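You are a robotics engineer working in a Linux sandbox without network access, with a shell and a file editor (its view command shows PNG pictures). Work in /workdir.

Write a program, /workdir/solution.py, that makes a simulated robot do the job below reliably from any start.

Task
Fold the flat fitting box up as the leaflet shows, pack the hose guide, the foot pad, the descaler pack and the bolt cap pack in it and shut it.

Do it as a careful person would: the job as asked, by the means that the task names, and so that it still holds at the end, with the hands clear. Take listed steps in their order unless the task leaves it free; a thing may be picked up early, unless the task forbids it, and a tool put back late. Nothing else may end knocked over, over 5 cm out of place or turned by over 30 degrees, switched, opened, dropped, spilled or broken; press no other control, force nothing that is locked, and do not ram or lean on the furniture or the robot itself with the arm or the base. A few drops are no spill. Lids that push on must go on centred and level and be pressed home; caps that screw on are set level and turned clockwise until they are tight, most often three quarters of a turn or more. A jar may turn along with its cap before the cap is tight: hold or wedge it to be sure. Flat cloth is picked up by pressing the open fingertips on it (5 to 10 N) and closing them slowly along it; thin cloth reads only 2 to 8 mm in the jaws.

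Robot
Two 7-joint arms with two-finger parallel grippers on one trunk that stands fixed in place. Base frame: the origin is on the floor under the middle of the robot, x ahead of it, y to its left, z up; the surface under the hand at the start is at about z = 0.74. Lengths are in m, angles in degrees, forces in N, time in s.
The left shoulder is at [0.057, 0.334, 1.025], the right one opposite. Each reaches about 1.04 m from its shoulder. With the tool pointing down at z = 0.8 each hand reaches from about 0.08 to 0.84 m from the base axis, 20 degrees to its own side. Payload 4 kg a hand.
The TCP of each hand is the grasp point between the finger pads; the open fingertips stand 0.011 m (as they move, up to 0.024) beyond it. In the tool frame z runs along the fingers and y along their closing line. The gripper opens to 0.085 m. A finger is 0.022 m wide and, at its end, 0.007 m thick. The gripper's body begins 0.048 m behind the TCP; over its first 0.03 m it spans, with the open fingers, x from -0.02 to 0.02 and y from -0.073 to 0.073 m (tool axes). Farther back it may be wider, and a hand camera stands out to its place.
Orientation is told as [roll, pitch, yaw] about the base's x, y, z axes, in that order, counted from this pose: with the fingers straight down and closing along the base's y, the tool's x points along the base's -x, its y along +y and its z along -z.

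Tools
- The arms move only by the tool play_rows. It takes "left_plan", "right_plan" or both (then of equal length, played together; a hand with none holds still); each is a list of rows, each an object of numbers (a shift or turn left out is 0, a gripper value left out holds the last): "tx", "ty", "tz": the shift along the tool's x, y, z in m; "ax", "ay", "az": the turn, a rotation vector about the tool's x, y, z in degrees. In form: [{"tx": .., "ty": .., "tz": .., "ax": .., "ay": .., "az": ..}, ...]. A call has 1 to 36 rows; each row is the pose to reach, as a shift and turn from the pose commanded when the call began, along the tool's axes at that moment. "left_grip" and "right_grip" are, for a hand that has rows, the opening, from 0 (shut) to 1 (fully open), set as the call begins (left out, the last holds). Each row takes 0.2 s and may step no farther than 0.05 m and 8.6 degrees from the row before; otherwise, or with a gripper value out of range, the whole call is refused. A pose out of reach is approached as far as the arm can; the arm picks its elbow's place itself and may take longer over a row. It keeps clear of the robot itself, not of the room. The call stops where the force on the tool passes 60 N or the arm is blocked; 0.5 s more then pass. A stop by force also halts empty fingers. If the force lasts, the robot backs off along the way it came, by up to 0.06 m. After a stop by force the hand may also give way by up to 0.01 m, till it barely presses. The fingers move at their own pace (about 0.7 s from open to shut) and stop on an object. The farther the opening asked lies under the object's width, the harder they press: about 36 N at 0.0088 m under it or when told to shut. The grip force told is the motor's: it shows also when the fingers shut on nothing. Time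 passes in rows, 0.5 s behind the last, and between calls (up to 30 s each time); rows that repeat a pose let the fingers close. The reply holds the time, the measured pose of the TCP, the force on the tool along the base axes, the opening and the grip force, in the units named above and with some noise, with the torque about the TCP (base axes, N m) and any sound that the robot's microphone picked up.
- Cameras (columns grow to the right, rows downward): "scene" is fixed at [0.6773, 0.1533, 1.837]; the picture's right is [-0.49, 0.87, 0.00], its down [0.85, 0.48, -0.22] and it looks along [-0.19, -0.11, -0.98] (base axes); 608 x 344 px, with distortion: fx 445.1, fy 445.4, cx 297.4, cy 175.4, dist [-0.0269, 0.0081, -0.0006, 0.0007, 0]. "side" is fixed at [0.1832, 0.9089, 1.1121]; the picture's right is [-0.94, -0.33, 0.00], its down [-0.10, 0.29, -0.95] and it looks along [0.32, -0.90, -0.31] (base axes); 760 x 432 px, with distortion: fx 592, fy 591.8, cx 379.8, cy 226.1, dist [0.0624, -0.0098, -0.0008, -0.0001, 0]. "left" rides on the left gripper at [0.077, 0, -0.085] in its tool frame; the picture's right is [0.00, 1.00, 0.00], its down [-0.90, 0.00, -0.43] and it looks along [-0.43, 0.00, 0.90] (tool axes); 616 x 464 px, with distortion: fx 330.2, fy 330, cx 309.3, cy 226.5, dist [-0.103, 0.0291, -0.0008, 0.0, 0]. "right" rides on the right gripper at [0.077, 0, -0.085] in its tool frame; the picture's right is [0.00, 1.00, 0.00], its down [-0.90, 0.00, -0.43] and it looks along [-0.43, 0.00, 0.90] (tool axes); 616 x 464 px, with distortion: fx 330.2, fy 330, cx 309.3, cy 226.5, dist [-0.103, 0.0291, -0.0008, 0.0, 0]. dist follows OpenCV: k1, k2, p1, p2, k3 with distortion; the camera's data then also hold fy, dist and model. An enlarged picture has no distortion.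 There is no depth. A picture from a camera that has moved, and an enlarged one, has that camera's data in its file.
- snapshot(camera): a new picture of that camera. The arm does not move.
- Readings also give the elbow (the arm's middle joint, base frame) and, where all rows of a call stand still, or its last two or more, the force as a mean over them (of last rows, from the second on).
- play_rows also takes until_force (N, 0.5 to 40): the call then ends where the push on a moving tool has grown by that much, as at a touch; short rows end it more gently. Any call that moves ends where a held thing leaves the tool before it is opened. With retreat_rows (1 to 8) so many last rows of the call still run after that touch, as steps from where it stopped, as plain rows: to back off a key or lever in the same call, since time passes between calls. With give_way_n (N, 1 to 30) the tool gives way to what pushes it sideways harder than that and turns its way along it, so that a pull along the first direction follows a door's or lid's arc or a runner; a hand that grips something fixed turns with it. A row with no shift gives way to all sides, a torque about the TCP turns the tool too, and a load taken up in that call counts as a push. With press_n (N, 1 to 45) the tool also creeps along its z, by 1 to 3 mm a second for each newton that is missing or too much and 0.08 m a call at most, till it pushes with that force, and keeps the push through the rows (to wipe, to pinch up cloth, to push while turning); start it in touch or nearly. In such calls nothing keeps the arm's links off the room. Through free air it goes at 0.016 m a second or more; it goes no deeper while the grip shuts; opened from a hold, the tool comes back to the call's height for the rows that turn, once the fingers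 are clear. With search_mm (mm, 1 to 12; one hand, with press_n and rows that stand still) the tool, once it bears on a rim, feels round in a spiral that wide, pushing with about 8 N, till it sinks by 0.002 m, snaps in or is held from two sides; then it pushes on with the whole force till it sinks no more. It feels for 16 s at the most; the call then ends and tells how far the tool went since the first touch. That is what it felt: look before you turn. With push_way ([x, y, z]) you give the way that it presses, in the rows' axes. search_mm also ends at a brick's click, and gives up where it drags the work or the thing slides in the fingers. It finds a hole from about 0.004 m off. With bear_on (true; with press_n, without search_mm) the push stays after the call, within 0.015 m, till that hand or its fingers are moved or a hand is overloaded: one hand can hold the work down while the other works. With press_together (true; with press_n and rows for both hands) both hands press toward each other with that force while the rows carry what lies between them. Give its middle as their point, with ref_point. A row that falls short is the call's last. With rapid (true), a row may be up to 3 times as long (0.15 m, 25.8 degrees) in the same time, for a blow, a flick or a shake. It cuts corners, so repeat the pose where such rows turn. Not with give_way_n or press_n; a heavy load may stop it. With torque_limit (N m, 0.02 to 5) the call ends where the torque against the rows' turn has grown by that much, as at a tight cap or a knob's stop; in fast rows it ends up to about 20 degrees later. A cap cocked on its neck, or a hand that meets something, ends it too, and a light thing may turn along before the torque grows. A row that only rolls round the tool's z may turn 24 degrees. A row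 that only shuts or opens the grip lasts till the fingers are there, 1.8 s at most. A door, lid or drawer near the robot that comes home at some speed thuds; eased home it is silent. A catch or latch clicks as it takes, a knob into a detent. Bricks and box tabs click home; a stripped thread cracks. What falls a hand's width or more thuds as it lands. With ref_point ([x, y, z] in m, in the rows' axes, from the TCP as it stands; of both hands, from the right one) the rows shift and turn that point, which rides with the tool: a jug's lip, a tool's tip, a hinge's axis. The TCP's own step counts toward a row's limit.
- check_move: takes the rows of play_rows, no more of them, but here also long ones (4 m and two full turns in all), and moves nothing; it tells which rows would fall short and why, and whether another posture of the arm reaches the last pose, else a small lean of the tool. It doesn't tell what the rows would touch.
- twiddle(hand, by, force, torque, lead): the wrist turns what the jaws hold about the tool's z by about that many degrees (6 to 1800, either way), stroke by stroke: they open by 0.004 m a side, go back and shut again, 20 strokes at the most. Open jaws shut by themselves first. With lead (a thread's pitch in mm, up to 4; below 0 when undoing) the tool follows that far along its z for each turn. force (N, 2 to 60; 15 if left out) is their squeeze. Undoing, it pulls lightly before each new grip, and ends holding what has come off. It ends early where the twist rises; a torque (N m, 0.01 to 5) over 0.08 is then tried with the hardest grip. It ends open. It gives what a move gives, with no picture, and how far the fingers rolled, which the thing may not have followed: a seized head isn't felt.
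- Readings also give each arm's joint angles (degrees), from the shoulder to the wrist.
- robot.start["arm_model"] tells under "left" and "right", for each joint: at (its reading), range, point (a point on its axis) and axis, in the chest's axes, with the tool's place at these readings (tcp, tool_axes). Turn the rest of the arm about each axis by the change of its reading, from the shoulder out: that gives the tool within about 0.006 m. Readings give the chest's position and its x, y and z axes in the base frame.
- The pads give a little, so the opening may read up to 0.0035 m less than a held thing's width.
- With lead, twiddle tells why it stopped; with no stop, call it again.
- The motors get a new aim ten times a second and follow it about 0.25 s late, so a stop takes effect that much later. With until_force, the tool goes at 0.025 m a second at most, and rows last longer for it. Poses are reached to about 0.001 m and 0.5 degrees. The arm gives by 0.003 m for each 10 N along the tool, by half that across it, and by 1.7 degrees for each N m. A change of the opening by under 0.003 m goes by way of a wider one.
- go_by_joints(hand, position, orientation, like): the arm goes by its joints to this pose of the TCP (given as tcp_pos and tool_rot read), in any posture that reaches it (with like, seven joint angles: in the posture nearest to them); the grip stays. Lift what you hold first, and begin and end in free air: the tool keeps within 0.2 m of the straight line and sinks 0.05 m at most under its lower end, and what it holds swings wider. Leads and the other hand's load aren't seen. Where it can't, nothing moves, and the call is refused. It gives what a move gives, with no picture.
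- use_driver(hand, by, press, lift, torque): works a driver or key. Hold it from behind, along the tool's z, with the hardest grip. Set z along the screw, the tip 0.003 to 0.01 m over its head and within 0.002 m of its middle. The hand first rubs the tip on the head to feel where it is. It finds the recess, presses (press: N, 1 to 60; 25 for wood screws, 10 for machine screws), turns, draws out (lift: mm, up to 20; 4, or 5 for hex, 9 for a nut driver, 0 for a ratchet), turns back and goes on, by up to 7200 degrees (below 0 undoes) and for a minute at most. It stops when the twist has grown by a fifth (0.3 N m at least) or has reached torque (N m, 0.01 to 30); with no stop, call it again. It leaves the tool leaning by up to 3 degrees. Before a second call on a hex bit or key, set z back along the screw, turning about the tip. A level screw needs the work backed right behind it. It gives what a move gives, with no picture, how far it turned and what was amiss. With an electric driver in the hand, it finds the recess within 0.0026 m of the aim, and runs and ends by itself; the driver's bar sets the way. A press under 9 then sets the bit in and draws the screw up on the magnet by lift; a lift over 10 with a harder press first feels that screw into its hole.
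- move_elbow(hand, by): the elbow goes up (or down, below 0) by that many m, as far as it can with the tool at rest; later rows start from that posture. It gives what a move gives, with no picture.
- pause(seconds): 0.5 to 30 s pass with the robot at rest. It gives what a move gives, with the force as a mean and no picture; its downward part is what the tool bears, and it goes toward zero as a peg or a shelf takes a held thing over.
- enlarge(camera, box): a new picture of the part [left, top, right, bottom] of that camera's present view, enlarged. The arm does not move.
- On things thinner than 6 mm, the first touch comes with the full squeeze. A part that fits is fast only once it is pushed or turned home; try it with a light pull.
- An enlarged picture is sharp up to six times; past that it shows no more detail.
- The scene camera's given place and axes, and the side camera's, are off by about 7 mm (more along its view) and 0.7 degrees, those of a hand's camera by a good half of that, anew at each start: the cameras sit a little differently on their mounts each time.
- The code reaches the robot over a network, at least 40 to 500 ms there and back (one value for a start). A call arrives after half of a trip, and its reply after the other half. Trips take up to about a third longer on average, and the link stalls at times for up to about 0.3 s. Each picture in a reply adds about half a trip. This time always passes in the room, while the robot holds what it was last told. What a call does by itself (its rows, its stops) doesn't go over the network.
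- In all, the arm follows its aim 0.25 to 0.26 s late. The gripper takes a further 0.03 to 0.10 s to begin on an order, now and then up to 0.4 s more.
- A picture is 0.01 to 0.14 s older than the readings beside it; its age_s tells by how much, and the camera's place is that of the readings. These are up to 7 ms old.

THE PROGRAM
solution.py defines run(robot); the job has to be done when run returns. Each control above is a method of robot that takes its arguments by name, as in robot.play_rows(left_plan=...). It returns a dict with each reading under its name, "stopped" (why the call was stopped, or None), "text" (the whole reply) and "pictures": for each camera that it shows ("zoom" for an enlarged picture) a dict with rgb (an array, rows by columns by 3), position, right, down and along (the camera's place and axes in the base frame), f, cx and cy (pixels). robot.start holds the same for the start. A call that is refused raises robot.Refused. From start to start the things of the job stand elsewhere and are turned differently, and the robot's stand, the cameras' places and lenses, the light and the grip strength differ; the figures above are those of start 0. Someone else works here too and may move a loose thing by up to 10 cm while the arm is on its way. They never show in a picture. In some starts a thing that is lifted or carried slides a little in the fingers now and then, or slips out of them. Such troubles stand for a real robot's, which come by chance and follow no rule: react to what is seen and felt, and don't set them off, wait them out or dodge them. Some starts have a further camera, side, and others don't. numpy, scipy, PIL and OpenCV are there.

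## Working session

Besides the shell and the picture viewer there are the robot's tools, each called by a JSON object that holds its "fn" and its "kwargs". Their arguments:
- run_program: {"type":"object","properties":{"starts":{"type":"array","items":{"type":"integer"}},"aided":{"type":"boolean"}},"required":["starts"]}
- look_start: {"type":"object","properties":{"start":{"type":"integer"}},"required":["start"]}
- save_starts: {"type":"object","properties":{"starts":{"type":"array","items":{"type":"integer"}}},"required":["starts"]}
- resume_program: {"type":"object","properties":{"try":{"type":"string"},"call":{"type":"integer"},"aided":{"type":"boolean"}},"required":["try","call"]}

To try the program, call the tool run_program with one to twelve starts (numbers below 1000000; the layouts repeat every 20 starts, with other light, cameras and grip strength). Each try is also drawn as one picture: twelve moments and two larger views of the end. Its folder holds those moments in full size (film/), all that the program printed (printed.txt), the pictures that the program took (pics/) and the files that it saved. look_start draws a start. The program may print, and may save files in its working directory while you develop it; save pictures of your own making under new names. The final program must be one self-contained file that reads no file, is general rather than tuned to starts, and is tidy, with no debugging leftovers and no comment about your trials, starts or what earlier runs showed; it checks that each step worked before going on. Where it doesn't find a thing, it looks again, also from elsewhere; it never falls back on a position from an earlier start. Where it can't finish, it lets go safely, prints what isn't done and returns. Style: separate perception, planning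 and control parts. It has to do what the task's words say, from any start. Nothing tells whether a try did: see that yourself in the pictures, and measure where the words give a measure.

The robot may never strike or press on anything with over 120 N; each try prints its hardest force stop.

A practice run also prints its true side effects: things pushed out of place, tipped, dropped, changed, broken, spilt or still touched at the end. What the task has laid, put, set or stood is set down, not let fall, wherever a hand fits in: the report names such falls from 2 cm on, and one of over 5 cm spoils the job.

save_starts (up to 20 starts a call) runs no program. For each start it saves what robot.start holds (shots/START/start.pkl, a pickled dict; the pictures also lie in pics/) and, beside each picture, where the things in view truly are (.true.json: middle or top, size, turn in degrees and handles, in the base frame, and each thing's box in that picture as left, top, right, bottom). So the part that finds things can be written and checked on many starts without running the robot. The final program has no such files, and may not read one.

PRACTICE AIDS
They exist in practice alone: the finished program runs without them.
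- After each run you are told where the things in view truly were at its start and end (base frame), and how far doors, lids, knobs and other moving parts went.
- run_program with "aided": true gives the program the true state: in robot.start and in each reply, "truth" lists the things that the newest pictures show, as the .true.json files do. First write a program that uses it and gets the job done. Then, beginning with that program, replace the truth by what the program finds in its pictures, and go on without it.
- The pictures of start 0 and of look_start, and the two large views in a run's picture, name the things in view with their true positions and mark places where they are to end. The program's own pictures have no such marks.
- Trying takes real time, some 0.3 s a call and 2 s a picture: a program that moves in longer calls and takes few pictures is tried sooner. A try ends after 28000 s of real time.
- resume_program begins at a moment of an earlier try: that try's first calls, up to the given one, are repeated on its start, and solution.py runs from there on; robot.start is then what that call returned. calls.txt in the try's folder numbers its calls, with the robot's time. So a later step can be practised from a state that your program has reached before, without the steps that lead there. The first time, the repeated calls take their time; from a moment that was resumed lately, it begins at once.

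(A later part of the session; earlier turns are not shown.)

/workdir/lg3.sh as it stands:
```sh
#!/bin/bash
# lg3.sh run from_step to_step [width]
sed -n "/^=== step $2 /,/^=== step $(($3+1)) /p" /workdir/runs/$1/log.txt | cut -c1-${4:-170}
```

```bash
cd /workdir; ls runs | tail -12; cut -c1-220 runs/055_start111/log.txt | head -60; cat runs/055_start111/calls.txt | tail -30 | cut -c1-200
```

```text
049_start107
050_start109
050_start110
050_start111
050_start112
050_start113
050_start123
051_start113
052_start111
053_start111
054_start111
055_start111
=== step 16 shut the lid after call 402
403 678s hold:1232 | l [49.2 75. 127.3] F[0.2 -0.2 0.2] w0 | r [-29.7 -383.6 187.9] F[-0.2 -0.7 0.4] w45 SHORT 7 1
  LOOK 0 hold:1233 [446.3 223. 749.6] -1.0 ag 0.96 | err [1.3 1. 0.6] 0.0 tilt 0 ridge=82 inner=98
407 680s hold:1236 | l [49.3 74.3 65.5] F[0.3 0. 0.1] w0
408 683s hold:1238 | l [48.6 73.2 57.3] F[-5. 0.3 29.2] w0
409 684s hold:1239 | l [48.6 73.5 57.3] F[0. -1. 30.1] w0
  LOOK 1 hold:1240 [446.3 222.7 749.6] -1.0 ag 0.97 | err [1.3 0.7 0.6] -0.0 tilt 0 ridge=82 inner=98
413 687s _tuck:9 | r [-39.6 -266.3 33.1] F[0.5 0.1 0.6] w0 SHORT 6 1
414 692s _tuck:10 | r [-40.2 -72.6 112.4] F[-0.3 -2.7 -0.2] w0
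415 695s _tuck:11 | r [-42.1 21.4 161.4] F[0. -0.2 0.2] w0 SHORT 8 0
{'left': array([-16.2,  45.6,  10.2, 101. , -49. ,  65.4,  60.1]), 'right': array([ 80.2,  47.8,  16.4,  64. ,  18.5,  60.1, 101.1])} {'left': array([ 348.2,  422.1, 1319.6]), 'right': array([ 119.3,  -23.1, 1305. ])}
CHECK 8 {'stopped': None, 'text': 'right hand would fall short: row 4, 5, 6, 7, 8, 9 (row 4: the arm would meet the other arm; short by 0.013 m and 4.0 degrees; another posture of the arm reaches the last pose)', 'right 
CHECK 0 {'stopped': None, 'text': 'every row is in reach', 'every row is in reach': ''}
CHECK -8 {'stopped': None, 'text': 'every row is in reach', 'every row is in reach': ''}
16 None t: 696.9
left_tcp_pos: [0.4962, 0.3116, 0.8245]
left_tool_rot: [40.6, 0.7, 178.8]
left_wrist_force: [-0.6, -0.9, 29.6]
left_still pressing with: 30
left_ft_torque: [-0.37, 0.15, -0.02]
left_gripper_width: 0.0
left_finger_force: 35.9
left_joint angles: [-16.2, 45.6, 10.2, 101.0, -49.0, 65.4, 60.1]
left_elbow: [0.3482, 0.4221, 1.3196]
right_tcp_pos: [0.403, 0.2871, 0.9208]
right_tool_rot: [-0.5, -30.4, -0.6]
right_wrist_force: [0.1, 1.8, 1.8]
right_ft_torque: [0.0, -0.01, 0.0]
right_gripper_width: 0.0001
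right_finger_force: 35.0
right_joint angles: [79.5, 55.3, 17.3, 49.9, 15.9, 67.1, 103.5]
right_elbow: [0.1288, 0.0111, 1.265]
right hand out of reach, approached as far as the arm can: row 6 (row 6: the arm would meet the other arm; short by 0.006 m and 1.0 degrees)
right joints allow a turn about the tool's z of: [30.0, -80.0]
chest position: [-0.0006, -0.0004, 1.0248]
chest axes: [[1.0, 0.0, 0.0005], [0.0, 1.0, 0.0003], [-0.0005, -0.0003, 1.0]]
390 654.7 s play_rows
391 655.7 s play_rows
392 663.5 s play_rows
393 664.3 s play_rows
394 664.4 s snapshot
395 664.6 s snapshot
396 664.7 s enlarge
397 666.4 s play_rows
398 668.3 s play_rows
399 669.9 s play_rows
400 671.9 s play_rows
401 672.0 s snapshot
402 672.2 s enlarge
403 678.3 s play_rows
404 678.4 s snapshot
405 678.6 s snapshot
406 678.8 s enlarge
407 680.5 s play_rows
408 682.7 s play_rows
409 684.4 s play_rows
410 684.5 s snapshot
411 684.6 s snapshot
412 684.8 s enlarge
413 687.4 s play_rows
414 691.6 s play_rows
415 694.8 s play_rows
416 694.9 s check_move
417 695.0 s check_move
418 695.1 s check_move
419 696.9 s play_rows
```

```bash
cd /workdir; cut -c1-200 runs/054_start111/log.txt | head -120; grep -n "def raise_lid" -A32 dev/src_050/f_job.py
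```

```text
=== step 11 raise the lid after call 301
302 524s rise:1252 | l [-0.8 -170.4 26.6] F[0.1 0. 0.2] w0
303 525s rise:1253 | l [-0.7 -172.1 126.9] F[-0.6 -0.1 -0.5] w0
304 528s hold:1232 | l [52.2 73. 125.4] F[0.1 0.3 0.2] w0 | r [0.6 -350.3 124.1] F[-0.1 -0. 0.2] w0
  LOOK 0 hold:1233 [447.3 222.3 749.6] -2.0 ag 0.98 | err [1.3 0.3 0.6] 0.0 tilt 0 ridge=71 inner=108
308 530s hold:1236 | l [47.5 75.1 65.7] F[-0. 0.4 0. ] w0
     >> heard: click, click
309 533s hold:1238 | l [47.6 74.3 57.1] F[-6.2 -0.9 31.2] w0
310 534s hold:1239 | l [47.6 74.6 57.1] F[1.5 -0.8 30.1] w0
  LOOK 1 hold:1240 [447.4 222.4 749.6] -2.0 ag 0.98 | err [1.4 0.4 0.6] 0.0 tilt 0 ridge=81 inner=98
314 537s raise_lid:1426 | r [-39.3 -344.5 94.7] F[-0.3 -0.3 -0.7] w26
315 539s raise_lid:1427 | r [-40.2 -298.8 16.1] F[-0.4 -0.7 -0.3] w26
316 541s raise_lid:1429 | r [-40. -298. 17.1] F[-1. 1. 0.7] w2
317 545s raise_lid:1430 | r [-41. -140.9 211.3] F[-1.4 -1.2 0.8] w2 SHORT 23 5 LIMIT [63.7 60. 21.9 28.5 -0.2 117.8 -50.2]
319 550s raise_lid:1432 | r [-40.6 -141. 211.5] F[-0.4 -0.8 1.6] w3 SHORT 150 26 LIMIT [63.7 60.2 22. 28.1 -0.2 118. -50.2]
320 553s raise_lid:1433 | r [-40.1 -141.2 211.1] F[-0.2 -0.2 -0.1] w60 LIMIT [64. 60. 22.1 28.7 0.1 117.5 -50.4]
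321 553s raise_lid:1435 | r [-40.3 -140.5 212.5] F[-0.7 -0. 1.7] w60 SHORT 255 31 LIMIT [63.9 60.2 22.1 28.1 0.1 118. -50.4]
322 555s rise:1252 | l [47.4 73.1 77.7] F[0.5 0. 0.5] w0
323 556s rise:1253 | l [46.8 73.2 124.4] F[0.5 -0.2 0.2] w0
  LOOK 2 raise_lid:1439 [447.4 221.9 749.6] -1.7 ag 0.97 back=20 lid=-4 flap=56 | err [1.4 -0.1 0.6] 0.3 tilt 0 ridge=82 inner=98 lid=-2
=== step 12 pack the hose guide after call 326
327 563s hover_over:1492 | r [2. -382.3 168.7] F[0.9 -0.4 0.4] w60
328 567s hover_over:1495 | l [106.2 328.5 132. ] F[0.3 0.4 -0.5] w85
  PART 3 hose guide [102. 322. 0.] 156 | true [103. 324. -1.] 155.0 tilt 0
331 570s pack:1505 | l [105.3 328.2 65.5] F[-0.8 -0.1 -1.1] w85
332 571s pack:1506 | l [105.1 326.3 24. ] F[0.2 -1.4 -0.7] w85
333 573s pack:1507 | l [105.5 327.6 5.3] F[0.5 0.6 0.2] w85
334 575s pack:1510 | l [105.6 327.8 5.2] F[-0.2 0. 0.1] w62
335 576s carry_in:1529 | l [104.6 327.2 43.2] F[0.1 -0.4 -0.4] w62
336 580s carry_in:1531 | l [23.2 36.2 79.4] F[0.2 -0.4 -0.2] w62
     MOVED hose guide [0.56, 0.543, 0.757] [0.472, 0.253, 0.832] 155.0 178.0
  LOOK 4 carry_in:1532 [446.7 222.3 749.6] -1.4 ag 0.98 | err [0.7 0.3 0.6] 0.6 tilt 0 ridge=82 inner=98
340 582s carry_in:1535 | l [29.2 34.7 30. ] F[0.3 0.1 0.6] w62
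341 584s carry_in:1536 | l [26.5 36.7 8.2] F[-0.3 0.6 0.2] w62
342 585s pack:1520 | l [26.9 36.5 7.3] F[0.1 0. 0.4] w69
343 587s pack:1522 | l [25. 34.8 133.6] F[-0.2 -0.3 0.8] w69
     MOVED hose guide [0.472, 0.253, 0.832] [0.475, 0.254, 0.76] 178.0 178.0
  PART 5 hose guide [27. 30. 3.] 176 | true [28. 32. 2.] 178.0 tilt 0
=== step 13 pack the foot pad after call 345
346 590s hover_over:1495 | l [-160.3 192.6 130. ] F[-0.6 0.5 -0. ] w71
  PART 6 foot pad [-164. 191. 0.] 0 | true [-165. 196. -1.] -130.0 tilt 0
349 592s pack:1505 | l [-164.6 189.8 66.1] F[-0.1 0.1 0.5] w71
350 594s pack:1506 | l [-163.4 190.1 21.2] F[-0.5 0.9 -0.2] w71 LIMIT [-18.5 24.3 3.1 143. -5.3 12.6 103.1]
351 595s pack:1507 | l [-163.2 190.3 2.2] F[0.2 -0.5 0. ] w71 LIMIT [-19.6 28.7 1.7 143.8 -5.5 7.5 103.3]
352 597s pack:1510 | l [-163.3 190.3 2.6] F[-0.2 -0. 0.6] w48 LIMIT [-19.6 28.6 1.8 143.8 -5.5 7.6 103.3]
353 598s carry_in:1529 | l [-164. 189.8 40.8] F[0.2 0.2 0.4] w48
354 602s carry_in:1531 | l [30.8 -33.1 78.4] F[-0.1 -0.3 -0.5] w48
     MOVED foot pad [0.287, 0.422, 0.757] [0.477, 0.194, 0.833] -130.0 -145.0
  LOOK 7 carry_in:1532 [447.3 221.9 749.6] -1.7 ag 1.00 | err [0.3 -0.1 0.6] 0.3 tilt 0 ridge=82 inner=98
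358 605s carry_in:1535 | l [30.4 -35.2 30. ] F[0.6 0.4 -0.2] w48
359 606s carry_in:1536 | l [33.1 -34.4 5.5] F[0.2 -1.3 0.4] w48
360 608s pack:1520 | l [33.1 -34.4 5.5] F[-0. -0.3 0.1] w54
361 610s pack:1522 | l [33.7 -35.3 130.8] F[-0.4 0.2 0.4] w54
     MOVED foot pad [0.477, 0.194, 0.834] [0.482, 0.192, 0.76] -145.0 -144.0
  PART 8 foot pad [36. -33. 3.] 0 | true [36. -29. 2.] -144.0 tilt 0
=== step 14 pack the descaler pack after call 363
364 612s hover_over:1494 | l [-0.6 222. 173.9] F[-1. 0.2 -0.5] w54
365 617s hover_over:1495 | r [89.1 -463.2 128.6] F[-0.1 -0.1 0.1] w66
  PART 9 descaler pack [89. -461. 0.] 4 | true [89. -461. -1.] -177.0 tilt 0
368 619s pack:1505 | r [88.8 -460.8 65.8] F[0.7 0. 0.7] w66
369 621s pack:1506 | r [90.1 -461.2 21.2] F[0.4 0. -0.2] w66
370 622s pack:1507 | r [88.3 -460.9 4.1] F[-0.8 -0.6 0.7] w66
371 624s pack:1510 | r [88.3 -461. 4.1] F[-0.1 0.1 0.2] w42
372 625s carry_in:1529 | r [88. -459.1 41.3] F[0.5 -0.4 -1. ] w42
373 633s carry_in:1531 | r [-136.5 -37.6 80.7] F[-0.9 0.2 -0.8] w42
374 636s carry_in:1531 | r [-39.1 -31.2 82.1] F[-0. -0.1 -0.3] w42
     MOVED descaler pack [0.523, -0.241, 0.757] [0.407, 0.193, 0.836] -177.0 -92.0
  LOOK 10 carry_in:1532 [451.1 222.2 749.6] -1.2 ag 1.00 | err [0.1 0.2 0.6] -0.2 tilt 0 ridge=82 inner=98
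378 638s carry_in:1535 | r [-37.4 -32.7 28.8] F[0.1 0.5 -0.6] w42
379 640s carry_in:1536 | r [-38.1 -31.3 7.2] F[0.5 0.9 0.6] w42
380 641s pack:1520 | r [-39.2 -31.4 6.5] F[0.4 -0.2 0.5] w49
381 644s pack:1522 | r [-36.4 -33.8 132.7] F[-0.2 -0.2 0.5] w49
     MOVED descaler pack [0.407, 0.193, 0.835] [0.409, 0.193, 0.76] -92.0 -91.0
  PART 11 descaler pack [-42. -30. 3.] 88 | true [-41. -30. 2.] -91.0 tilt 0
=== step 15 pack the bolt cap pack after call 383
384 647s hover_over:1495 | r [-143.9 -385.5 126. ] F[-0.1 0.1 0.1] w62
  PART 12 bolt cap pack [-147. -383. 0.] 88 | true [-147. -384. -1.] -91.0 tilt 0
387 650s pack:1505 | r [-148.5 -380.2 67.2] F[0.2 0.1 0.1] w62
388 651s pack:1506 | r [-147.8 -381.4 24.3] F[0. -0.7 -0.6] w62
389 653s pack:1507 | r [-147.8 -383. 4.7] F[-0.2 -0. -0.6] w62
390 655s pack:1510 | r [-147.3 -382. 5. ] F[0. 0.1 0.4] w37
391 656s carry_in:1529 | r [-148. -382.6 42.9] F[0.3 0.5 0.5] w37
392 664s carry_in:1531 | r [-41. 34.2 81.6] F[0.9 -0.5 -0.7] w37
393 664s carry_in:1531 | r [-41.4 34.2 81.5] F[0.2 -0.1 0. ] w37
     MOVED bolt cap pack [0.296, -0.159, 0.757] [0.41, 0.255, 0.834] -91.0 -91.0
  LOOK 13 carry_in:1532 [445.9 222.6 749.6] -0.7 ag 1.00 | err [0.9 0.6 0.6] 0.3 tilt 0 ridge=82 inner=98
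397 666s carry_in:1535 | r [-38. 33. 31.8] F[0.1 0.6 -0.1] w37
398 668s carry_in:1536 | r [-39.7 34.5 8.1] F[1.3 0.7 0.3] w37
399 670s pack:1520 | r [-39.8 34.3 9. ] F[-0.1 0. -0.2] w45
400 672s pack:1522 | r [-39.3 34.7 131.2] F[-0.4 -0.2 0.5] w45
     MOVED bolt cap pack [0.41, 0.255, 0.834] [0.406, 0.255, 0.76] -91.0 -91.0
  PART 14 bolt cap pack [-41. 31. 3.] 88 | true [-40. 32. 2.] -91.0 tilt 0
=== step 16 shut the lid after call 402
403 679s hold:1232 | l [49.6 74.5 127. ] F[-0.2 -0. 0.3] w0 | r [-29.7 -383.9 188.5] F[-0.4 -0.5 0.2] w45 SHORT 7 1
  LOOK 15 hold:1233 [446.3 223. 749.6] -1.0 ag 0.96 | err [1.3 1. 0.6] 0.0 tilt 0 ridge=82 inner=98
407 681s hold:1236 | l [48.6 75.9 65.4] F[0.2 0. -0.8] w0
408 683s hold:1238 | l [48.4 74.6 57. ] F[-5.1 0.2 29.8] w0
409 684s hold:1239 | l [48.4 74.6 57.1] F[-1. 0.4 29.7] w0
  LOOK 16 hold:1240 [446.3 223. 749.6] -1.0 ag 0.97 | err [1.3 1. 0.6] -0.0 tilt 0 ridge=82 inner=98
413 688s tuck_flap:1463 | r [-39.2 -266.1 33.2] F[0.7 0.2 0. ] w0
414 692s tuck_flap:1464 | r [-40.3 -72.7 111.5] F[-0.1 -2.6 0. ] w0
415 695s tuck_flap:1465 | r [-41.8 22.3 161.1] F[-0.4 -0.8 0.5] w0 SHORT 8 1
416 698s tuck_flap:1466 | r [-35.2 62.7 155.7] F[0.3 -0.3 0.3] w0 SHORT 96 9
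417 698s tuck_flap:1467 | r [-35.2 63.6 154.8] F[-0.6 -0.8 1.5] w0 SHORT 14 0
418 700s tuck_flap:1468 | r [-37.1 45.3 124.7] F[0.3 0.1 -0.7] w0
  LOOK 17 tuck_flap:1470 [446.5 222.7 749.6] -0.9 ag 0.76 lid=13 | err [1.5 0.7 0.6] 0.1 tilt 0 ridge=82 inner=97
PRINT Trouble in "shut the lid": the flap did not stay in
423 708s withdraw:1266 | l [48.9 74.3 60.7] F[0.3 0.2 0.2] w0
424 711s withdraw:1268 | l [48. 118.8 152.4] F[-0. 0.2 0. ] w0
425 712s withdraw:1266 | r [-35.7 45.4 124.9] F[-0.1 -0.1 -0.2] w0
426 714s withdraw:1268 | r [-61.9 46. 205.5] F[-0.1 -0.4 0.2] w0
427 720s view_from:1186 | l [-1.3 107.5 240.9] F[-0.1 -0.2 0.1] w0 | r [-1.9 -270.8 238.3] F[0.1 -0.4 0.1] w0
  LOOK 18 look_afresh:1193 [444.4 223.1 749.6] -0.9 ag 0.99 back=40 lid=17 flap=61 | err [-0.6 1.1 0.6] 0.1 tilt 0 ridge=82 inner=97 back=38 lid=20 flap=60
431 730s hold:1232 | l [51.4 76. 124.9] F[-0.1 0.1 -0.3] w0 | r [-34.2 -378.6 191. ] F[0.2 0.5 -0.7] w0
  LOOK 19 hold:1233 [446.5 223.1 749.6] -1.1 ag 0.90 | err [1.5 1.1 0.6] -0.1 tilt 0 ridge=82 inner=97
435 732s hold:1236 | l [49.3 74.6 67.5] F[-0.3 0.6 -0.2] w0
436 734s hold:1238 | l [49.7 73.1 57. ] F[-6.5 -0.7 30.9] w0
437 736s hold:1239 | l [49.7 73.3 57.1] F[1.5 -0.2 30. ] w0
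  LOOK 20 hold:1240 [446.6 222.8 749.6] -1.1 ag 0.89 | err [1.6 0.8 0.6] -0.1 tilt 0 ridge=82 inner=97
441 739s tuck_flap:1463 | r [-39. -246.3 102.4] F[-0.2 0.4 0.2] w0
320:    def raise_lid(self):
321-        rig = self.rig
322-        if self.box.folds['back'] + self.box.folds['lid'] > 25:
323-            return
324-        self.hold(FOR_RAISING)
325-        under, up, away = lid_raising(self.box, self.box.folds['flap'])
326-        rig.go({RIGHT: under}, step=25, rest=1)
327-        rig.go({RIGHT: up}, step=25, rest=1)
328-        rig.pause(2)
329-        rig.go({RIGHT: away + [self.box.aim((0, -380, 170), -180)]}, step=30, rest=2)
330-        self.let_go()
331-        self.box = self.box.folded({'lid': 5})
332-        self.look({'back': 38, 'lid': 5, 'flap': self.box.folds['flap']})
333-        require(self.box.folds['back'] + self.box.folds['lid'] > 25, 'the lid fell back')
334-
335-    def shut_lid(self):
336-        rig = self.rig
337-        if self.box.folds['back'] + self.box.folds['lid'] < 160:
338-            self.tuck_flap()
339-        plan = LidClosing(self.box, self.box.folds['flap'])
340-        rig.go({RIGHT: [plan.on_top(height) for height in (TRAVEL, 95, 76)]}, step=12, grip={RIGHT: 0}, rest=1)
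341-        if self.held:
342-            rig.go({LEFT: [rig.here(LEFT), rig.here(LEFT).plus(self.box.axes @ vec(0, 50, 70))]}, step=20, rest=2)
343-            self.held = None
344-        rig.go({RIGHT: plan.on_top(63 - self.retries)}, step=8, rest=4)
345-        rig.go({RIGHT: plan.on_top(TRAVEL)})
346-        rig.go({LEFT: self.box.aim((0, 190, 160), 180), RIGHT: self.box.aim((0, -190, 160), -180)}, rest=2)
347-        self.box = self.box.folded({'back': 89, 'flap': 88})
348-        self.look({'lid': 91})
349-        require(self.box.folds['lid'] > 86, 'the lid is not down')
350-
351-    def tuck_flap(self):
352-        """Brings the lid over, and steers its flap in behind the front wall."""
```

```bash
cd /workdir; grep -hE "SHORT ([0-9]{2,}|[0-9] [0-9]{2,}|[0-9] [3-9])" runs/049*/log.txt runs/050*/log.txt | cut -c1-200 | head -50; echo; grep -c LIMIT runs/049*/log.txt runs/050*/log.txt; grep -rhE "out of reach" runs/*/printed.txt runs/*/log.txt 2>/dev/null | cut -c1-230 | sort | uniq -c | sort -rn | head -20
```

```text
317 539s carry_in:1496 | r [-128.2 -27.3 79.8] F[1.1 -0.1 1.2] w26 SHORT 108 63
101 170s rise:1227 | l [-1.9 44.1 31.3] F[-0. -0.1 0.4] w0 SHORT 10 0
270 471s carry_in:1508 | l [27.4 155.4 41.9] F[-0.5 -1.8 1.5] w50 SHORT 126 3
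343 569s carry_in:1508 | r [-79.3 -395. 43.4] F[0. 0. -0.4] w30 SHORT 361 0
281 488s carry_in:1508 | l [29.5 3. 80.5] F[-1.2 -0.5 0.1] w35 SHORT 37 0
363 620s tuck_flap:1445 | r [-33.1 88.3 92.4] F[0.2 0.4 0.1] w0 SHORT 57 8
164 305s rise:1237 | r [-52.1 81.9 66.4] F[0. -0.1 0.1] w0 SHORT 10 0
43 81s crease:1285 | l [151.6 35.5 12.5] F[0.3 0.5 -0.5] w0 SHORT 93 0
300 583s carry_in:1508 | l [29.9 47.7 79.6] F[-1.2 -1.1 0.8] w35 SHORT 82 1
43 71s crease:1285 | l [152.1 35.4 21.7] F[0.5 0.6 0.5] w0 SHORT 92 0
46 77s withdraw:1251 | r [8.8 -38.4 7. ] F[0.2 -0.1 0.2] w0 SHORT 10 2

runs/049_start100/log.txt:0
runs/049_start101/log.txt:0
runs/049_start103/log.txt:0
runs/049_start104/log.txt:1
runs/049_start106/log.txt:3
runs/049_start107/log.txt:0
runs/050_start109/log.txt:0
runs/050_start110/log.txt:0
runs/050_start111/log.txt:0
runs/050_start112/log.txt:0
runs/050_start113/log.txt:2
runs/050_start123/log.txt:1
      1 right hand out of reach, approached as far as the arm can: row 6 (row 6: the arm would meet the other arm; short by 0.006 m and 1.0 degrees)
```

```bash
cd /workdir; ./lg3.sh 050_start111 7 7 150 | sed -n 1,110p
```

```text
=== step 7 roll the front wall after call 125
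126 235s raise_front:1349 | l [1.3 197.6 123.9] F[0. -0.2 -0.5] w0
127 237s lift_edge:1263 | l [0.5 199. 73.9] F[0.3 -0. -0.5] w86
128 238s lift_edge:1264 | l [1. 195.3 4.3] F[-0.1 -0.4 -0.2] w86
129 240s lift_edge:1265 | l [1.1 195.6 -0.1] F[0.9 -0.7 3.6] w86
130 243s lift_edge:1269 | l [1.3 190.7 -0.3] F[-0.3 11.4 2. ] w86
131 245s lift_edge:1270 | l [1.5 151.2 45.3] F[-0.8 5. 8.4] w85
132 248s lift_edge:1271 | l [-0.6 196.8 77.2] F[-0.3 -0.1 0.5] w85
  LOOK 20 lift_edge:1272 [435.8 207.8 749.6] -1.3 ag 1.00 inner=31 | err [0.8 0.8 0.6] -0.3 tilt 0 inner=31
136 251s raise_front:1352 | l [54.6 224.4 61.5] F[0.2 0. 0.3] w0
137 255s raise_front:1353 | l [48.2 63.9 75. ] F[1.6 1.3 1.2] w0
139 260s raise_front:1355 | l [49.3 141.8 123.2] F[-0.2 0.2 0.3] w0
  LOOK 21 raise_front:1357 [436.4 207.8 749.6] -1.6 ag 0.92 front=47 inner=37 | err [1.4 0.8 0.6] -0.6 tilt 0 front=48 inner=32
143 266s roll_front:1366 | l [51.3 152.1 123.7] F[-0.2 0.1 -0.1] w36
144 270s roll_front:1367 | l [53.6 87.9 41.4] F[-0.4 2.7 7. ] w39
145 272s roll_front:1371 | l [53.9 68.6 37. ] F[-3. -0.2 17.7] w34
146 274s roll_front:1371 | l [54.5 71.9 33.9] F[-6.6 -1.4 31.8] w25
147 275s roll_front:1371 | l [55. 75.9 24.7] F[-0.1 -0.4 11.4] w14
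148 277s roll_front:1371 | l [55. 78.1 23.2] F[1.7 -0.1 2.6] w9
149 279s press_tabs_home:1389 | l [55. 78.2 23. ] F[-3.1 -0.6 22.6] w9
150 281s rise:1237 | r [-2.6 -36.4 16.1] F[-0. -0.2 0.1] w0
151 282s rise:1238 | r [0.2 -39.2 124.5] F[-0.3 -0.7 -0.1] w0
152 284s press_tabs_home:1393 | r [-54.2 75.1 68.7] F[-0.3 0.1 -0.2] w0
153 286s press_tabs_home:1396 | r [-53.9 76.7 60. ] F[-2.5 -5.1 14.9] w0
154 288s press_tabs_home:1396 | r [-53.8 77.7 59.8] F[-3.3 -8.2 24. ] w0
155 289s press_tabs_home:1396 | r [-53.3 78.9 59.7] F[-5.5 -12.1 36.1] w0
156 291s press_tabs_home:1396 | r [-53.1 80.1 59.5] F[-6.4 -16.1 44.6] w0
157 293s rise:1237 | r [-52.7 80.7 68.7] F[-0. 0.3 0.1] w0 SHORT 9 0
158 294s rise:1238 | r [-53.8 82.3 123.2] F[0.7 0.2 -0.3] w0
159 296s press_tabs_home:1393 | r [-51.2 76.3 68.6] F[-0.1 0.3 -0.1] w0
160 297s press_tabs_home:1396 | r [-51.7 79. 59.9] F[-1.1 -2.5 15.3] w0
161 299s press_tabs_home:1396 | r [-51.4 80.1 59.4] F[-4.2 -7.2 24.9] w0
162 301s press_tabs_home:1396 | r [-51.3 81.1 59.1] F[-5.2 -10.4 34.9] w0
163 303s press_tabs_home:1396 | r [-51.2 82.2 58.7] F[-6.4 -12.9 44.2] w0
164 305s rise:1237 | r [-52.1 81.9 66.4] F[0. -0.1 0.1] w0 SHORT 10 0
165 306s rise:1238 | r [-55. 82.1 126.1] F[0.1 0.2 -0.2] w0
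166 308s press_tabs_home:1393 | r [-52.8 76. 71.7] F[0.5 0. -0.5] w0
167 309s press_tabs_home:1396 | r [-53.2 77.3 59.6] F[-3.1 -5. 16.4] w0
168 311s press_tabs_home:1396 | r [-53.2 78.3 59.5] F[-4.6 -8.5 25. ] w0
169 313s press_tabs_home:1396 | r [-52.8 79. 59.2] F[-6.2 -12. 35.4] w0
170 315s press_tabs_home:1396 | r [-52.7 80.1 59. ] F[-7.5 -16.7 45.3] w0
171 316s rise:1237 | r [-52.6 79.8 69.2] F[-0.1 -0. 0.1] w0 SHORT 8 0
172 317s rise:1238 | r [-51.2 79.4 124.6] F[0. -0.2 -0.8] w0
173 319s roll_front:1374 | l [58.3 79.7 22.5] F[-0.3 -0.4 0.7] w9
174 322s roll_front:1375 | l [58.3 79.9 23.3] F[0.1 0. 0.2] w85
175 324s roll_front:1377 | l [60. 77.5 127.9] F[0. -0.2 0.4] w85 | r [-77.5 -119.4 124.5] F[-0. -0.6 -0.2] w0
  LOOK 22 roll_front:1379 [438.8 214.9 749.6] -1.9 ag 0.99 front=50 | err [0.8 -0.1 0.6] 0.1 tilt 0 front=52 ridge=39 inner=72
PRINT Trouble in "roll the front wall": the front wall sprang open
179 327s withdraw:1251 | l [57.3 70.9 126.8] F[0.2 -0.4 0.2] w85
180 329s withdraw:1253 | l [55. 70.9 216. ] F[-0.2 0. 0.7] w85
181 330s withdraw:1251 | r [-79.9 -126.6 124.3] F[-0.1 0.2 0. ] w0
182 332s withdraw:1253 | r [-81.9 -124.3 213.8] F[0.3 0.1 0.8] w0
183 337s view_from:1171 | l [-1. 107.9 241.9] F[-0.1 0.1 0.1] w85 | r [-0.6 -270.9 242.7] F[0.4 -0. -0. ] w0
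  LOOK 23 look_afresh:1178 [438.1 214.2 749.6] -1.8 ag 1.00 front=57 inner=98 | err [0.1 -0.8 0.6] 0.2 tilt 0 front=52 ridge=39 inner=72
187 344s hold:1217 | r [2. -36.7 122.5] F[0.4 -0. -0.2] w0 | l [59.2 130.6 124.6] F[0.1 0.2 -0.2] w85
  LOOK 24 hold:1218 [438.2 214.3 749.6] -1.7 ag 0.91 | err [0.2 -0.7 0.6] 0.3 tilt 0 front=52 ridge=39 inner=72
191 347s hold:1221 | r [0.2 -35.2 13.9] F[-0.2 -0.3 -0.4] w0
192 349s hold:1223 | r [1.8 -33.5 3. ] F[-8.3 -13.2 40.8] w0
193 351s hold:1224 | r [1.9 -33.4 3.2] F[-1.1 -0.6 40.6] w0
  LOOK 25 hold:1225 [440. 217. 749.6] -1.7 ag 0.89 | err [-0. -0. 0.6] 0.3 tilt 0 ridge=39 inner=72
197 357s roll_front:1366 | l [53.8 102.9 126.6] F[0.1 0.3 0. ] w36
198 361s roll_front:1367 | l [51.7 88.3 38.3] F[-0.5 1.2 1.4] w36
199 363s roll_front:1371 | l [51.3 70.3 27.7] F[1. -0.4 1.6] w30
200 364s roll_front:1371 | l [51.1 73.9 22.3] F[0.8 -1.5 1.4] w22
201 366s roll_front:1371 | l [50.7 76.5 20.5] F[0.3 -1.5 2.2] w13
202 367s roll_front:1371 | l [50.5 78.1 20.1] F[-1. -2.2 0. ] w9
203 370s press_tabs_home:1389 | l [50.7 78.1 19.9] F[-8.3 -1.3 23.4] w9
204 371s rise:1237 | r [-0.2 -36.9 14.5] F[0. -0.1 0.3] w0 SHORT 7 0
205 373s rise:1238 | r [-0.2 -35.2 124.7] F[1.3 0.3 0.9] w0
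206 375s press_tabs_home:1393 | r [-48.9 77. 68.2] F[0.3 -0.1 -0.4] w0
207 377s press_tabs_home:1396 | r [-48.2 78.4 60.2] F[-2.1 -6. 15.2] w0
208 379s press_tabs_home:1396 | r [-47.9 79.2 60.1] F[-3.3 -9.6 25.1] w0
209 381s press_tabs_home:1396 | r [-47.5 80.3 60. ] F[-4.9 -13.1 36. ] w0
210 382s press_tabs_home:1396 | r [-47.2 81.3 59.1] F[-7. -17. 44.6] w0
211 384s rise:1237 | r [-46.7 80.3 68.5] F[0.1 -0.1 -0.4] w0 SHORT 9 0
212 385s rise:1238 | r [-47.8 81.7 124.1] F[-0.2 -0. -0.2] w0
213 387s press_tabs_home:1393 | r [-49.9 72.4 68.7] F[0.2 0.1 -0.6] w0
214 389s press_tabs_home:1396 | r [-48.7 71.4 49. ] F[-1. -5.4 8.8] w0
215 391s press_tabs_home:1396 | r [-48.4 73.1 48.4] F[-3.8 -12.4 25.3] w0
216 393s press_tabs_home:1396 | r [-47.8 74.4 48.5] F[-6.2 -16.6 35.6] w0
217 394s press_tabs_home:1396 | r [-47.7 75.5 48.3] F[-6.9 -19.1 44.5] w0
218 396s rise:1237 | r [-47.1 74.9 57.7] F[-0.2 -0.3 0.2] w0 SHORT 9 0
219 397s rise:1238 | r [-46.4 75.6 126.6] F[-0.4 -0.6 1.5] w0
220 399s press_tabs_home:1393 | r [-55.1 77.9 70.2] F[-0.2 0.2 -0.4] w0
221 401s press_tabs_home:1396 | r [-54.6 77.9 59.2] F[-2.3 -6.8 14. ] w0
222 403s press_tabs_home:1396 | r [-54.4 79. 58.7] F[-3.5 -9.1 24.8] w0
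223 405s press_tabs_home:1396 | r [-54.2 79.8 58.3] F[-6. -14.6 34.7] w0
224 406s press_tabs_home:1396 | r [-53.9 81. 57.9] F[-6.3 -17.6 45.3] w0
225 408s rise:1237 | r [-53.3 81.7 67.4] F[0. 0.1 0.2] w0 SHORT 8 0
226 410s rise:1238 | r [-55.9 81.2 125.5] F[0.6 0.3 -0.5] w0
227 411s roll_front:1374 | l [57.9 80.5 17. ] F[-1.1 -0.6 3.7] w10
228 413s roll_front:1375 | l [57.9 80.4 16.9] F[0. 0.2 0. ] w85
229 415s roll_front:1377 | l [57.8 77.8 124.2] F[-0.3 -0.1 0.3] w85 | r [-80.5 -121.3 128. ] F[-0.4 -0.3 0.1] w0
  LOOK 26 roll_front:1379 [446.9 219.9 749.6] -2.0 ag 1.00 front=88 | err [-0.1 0.9 0.6] -0.0 tilt 0 front=90 ridge=73 inner=106
=== step 8 fold the far wing after call 232
```

```bash
cd /workdir; for r in 049_start100 049_start104 050_start109 050_start113; do echo "# $r"; ./lg3.sh $r 7 7 150 | grep -A22 -m1 "roll_front:13[0-9][0-9] .*w30" | cut -c1-110; done
```

```text
# 049_start100
160 300s roll_front:1365 | l [55.4 79.4 16.8] F[0. 0.1 0.2] w30
161 302s roll_front:1367 | l [55.4 80.8 121.9] F[-0.3 -0. 0.4] w30 | r [-78.7 -121.3 123.2] F[-0.1 -0.8 0.3] w
  LOOK 22 roll_front:1369 [545.7 114.2 749.4] 3.7 ag 1.00 front=89 | err [-0.3 0.2 0.4] -0.3 tilt 0 front=90
=== step 8 fold the far wing after call 164
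# 049_start104
# 050_start109
168 314s roll_front:1375 | l [55.9 78. 28.7] F[-0.1 0. -0.1] w30
169 316s roll_front:1377 | l [55.7 77.8 134.3] F[-0.1 -0. 0.6] w30 | r [-79.1 -119.6 125.8] F[-0.6 -0.9 0.3] w
  LOOK 22 roll_front:1379 [450.7 146.9 749.4] -1.9 ag 0.99 front=88 | err [0.7 -1.1 0.4] 0.1 tilt 0 front=90 r
=== step 8 fold the far wing after call 172
# 050_start113
165 336s roll_front:1371 | l [52.9 68.8 29.5] F[-0.2 -1.3 2.9] w30
166 337s roll_front:1371 | l [53.1 71. 26.5] F[-0.9 -1.5 7.4] w24
167 339s roll_front:1371 | l [53.1 75. 24.1] F[-0.7 -3.7 6.2] w17
168 341s roll_front:1371 | l [53. 78.8 23.2] F[2.1 -0.9 -2.9] w10
169 343s press_tabs_home:1389 | l [53. 78.7 23. ] F[-4.6 3.9 21.2] w10
170 345s rise:1237 | r [0.8 -35.6 24.6] F[0.1 -0.1 0.1] w0
171 347s rise:1238 | r [1.8 -38. 125. ] F[0.3 0.6 -0.5] w0
172 349s press_tabs_home:1393 | r [-53.6 73.8 70.7] F[0.6 0.4 -0.9] w0
173 351s press_tabs_home:1396 | r [-53.1 74.7 60. ] F[-2.2 -4.4 15.3] w0
174 353s press_tabs_home:1396 | r [-52.9 75.3 59.9] F[-3.6 -6.7 25. ] w0
175 355s press_tabs_home:1396 | r [-52.5 76.4 60. ] F[-4.3 -8.7 34.5] w0
176 357s press_tabs_home:1396 | r [-52. 77.1 58.7] F[-6.4 -13.3 45.9] w0
     >> heard: click, click
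177 359s rise:1237 | r [-50.4 77.3 79.4] F[0. -0.4 0.1] w0
178 361s rise:1238 | r [-50.8 76.5 124.9] F[-0.5 -0.3 -0.3] w0
179 362s roll_front:1374 | l [55.8 78. 21.2] F[0. -0. 0.1] w10
180 364s roll_front:1375 | l [55.7 78.4 20.9] F[0. -0.2 -0.2] w30
181 367s roll_front:1377 | l [55.9 75.9 125.5] F[0. 0. 0.4] w30 | r [-80.2 -121.3 122.9] F[-0.1 -0.6 0.2] w0
  LOOK 25 roll_front:1379 [443. 47.7 749.2] 0.6 ag 0.99 front=88 | err [-0. -0.3 0.2] -0.4 tilt 0 front=90 rid
=== step 8 fold the far wing after call 184
```

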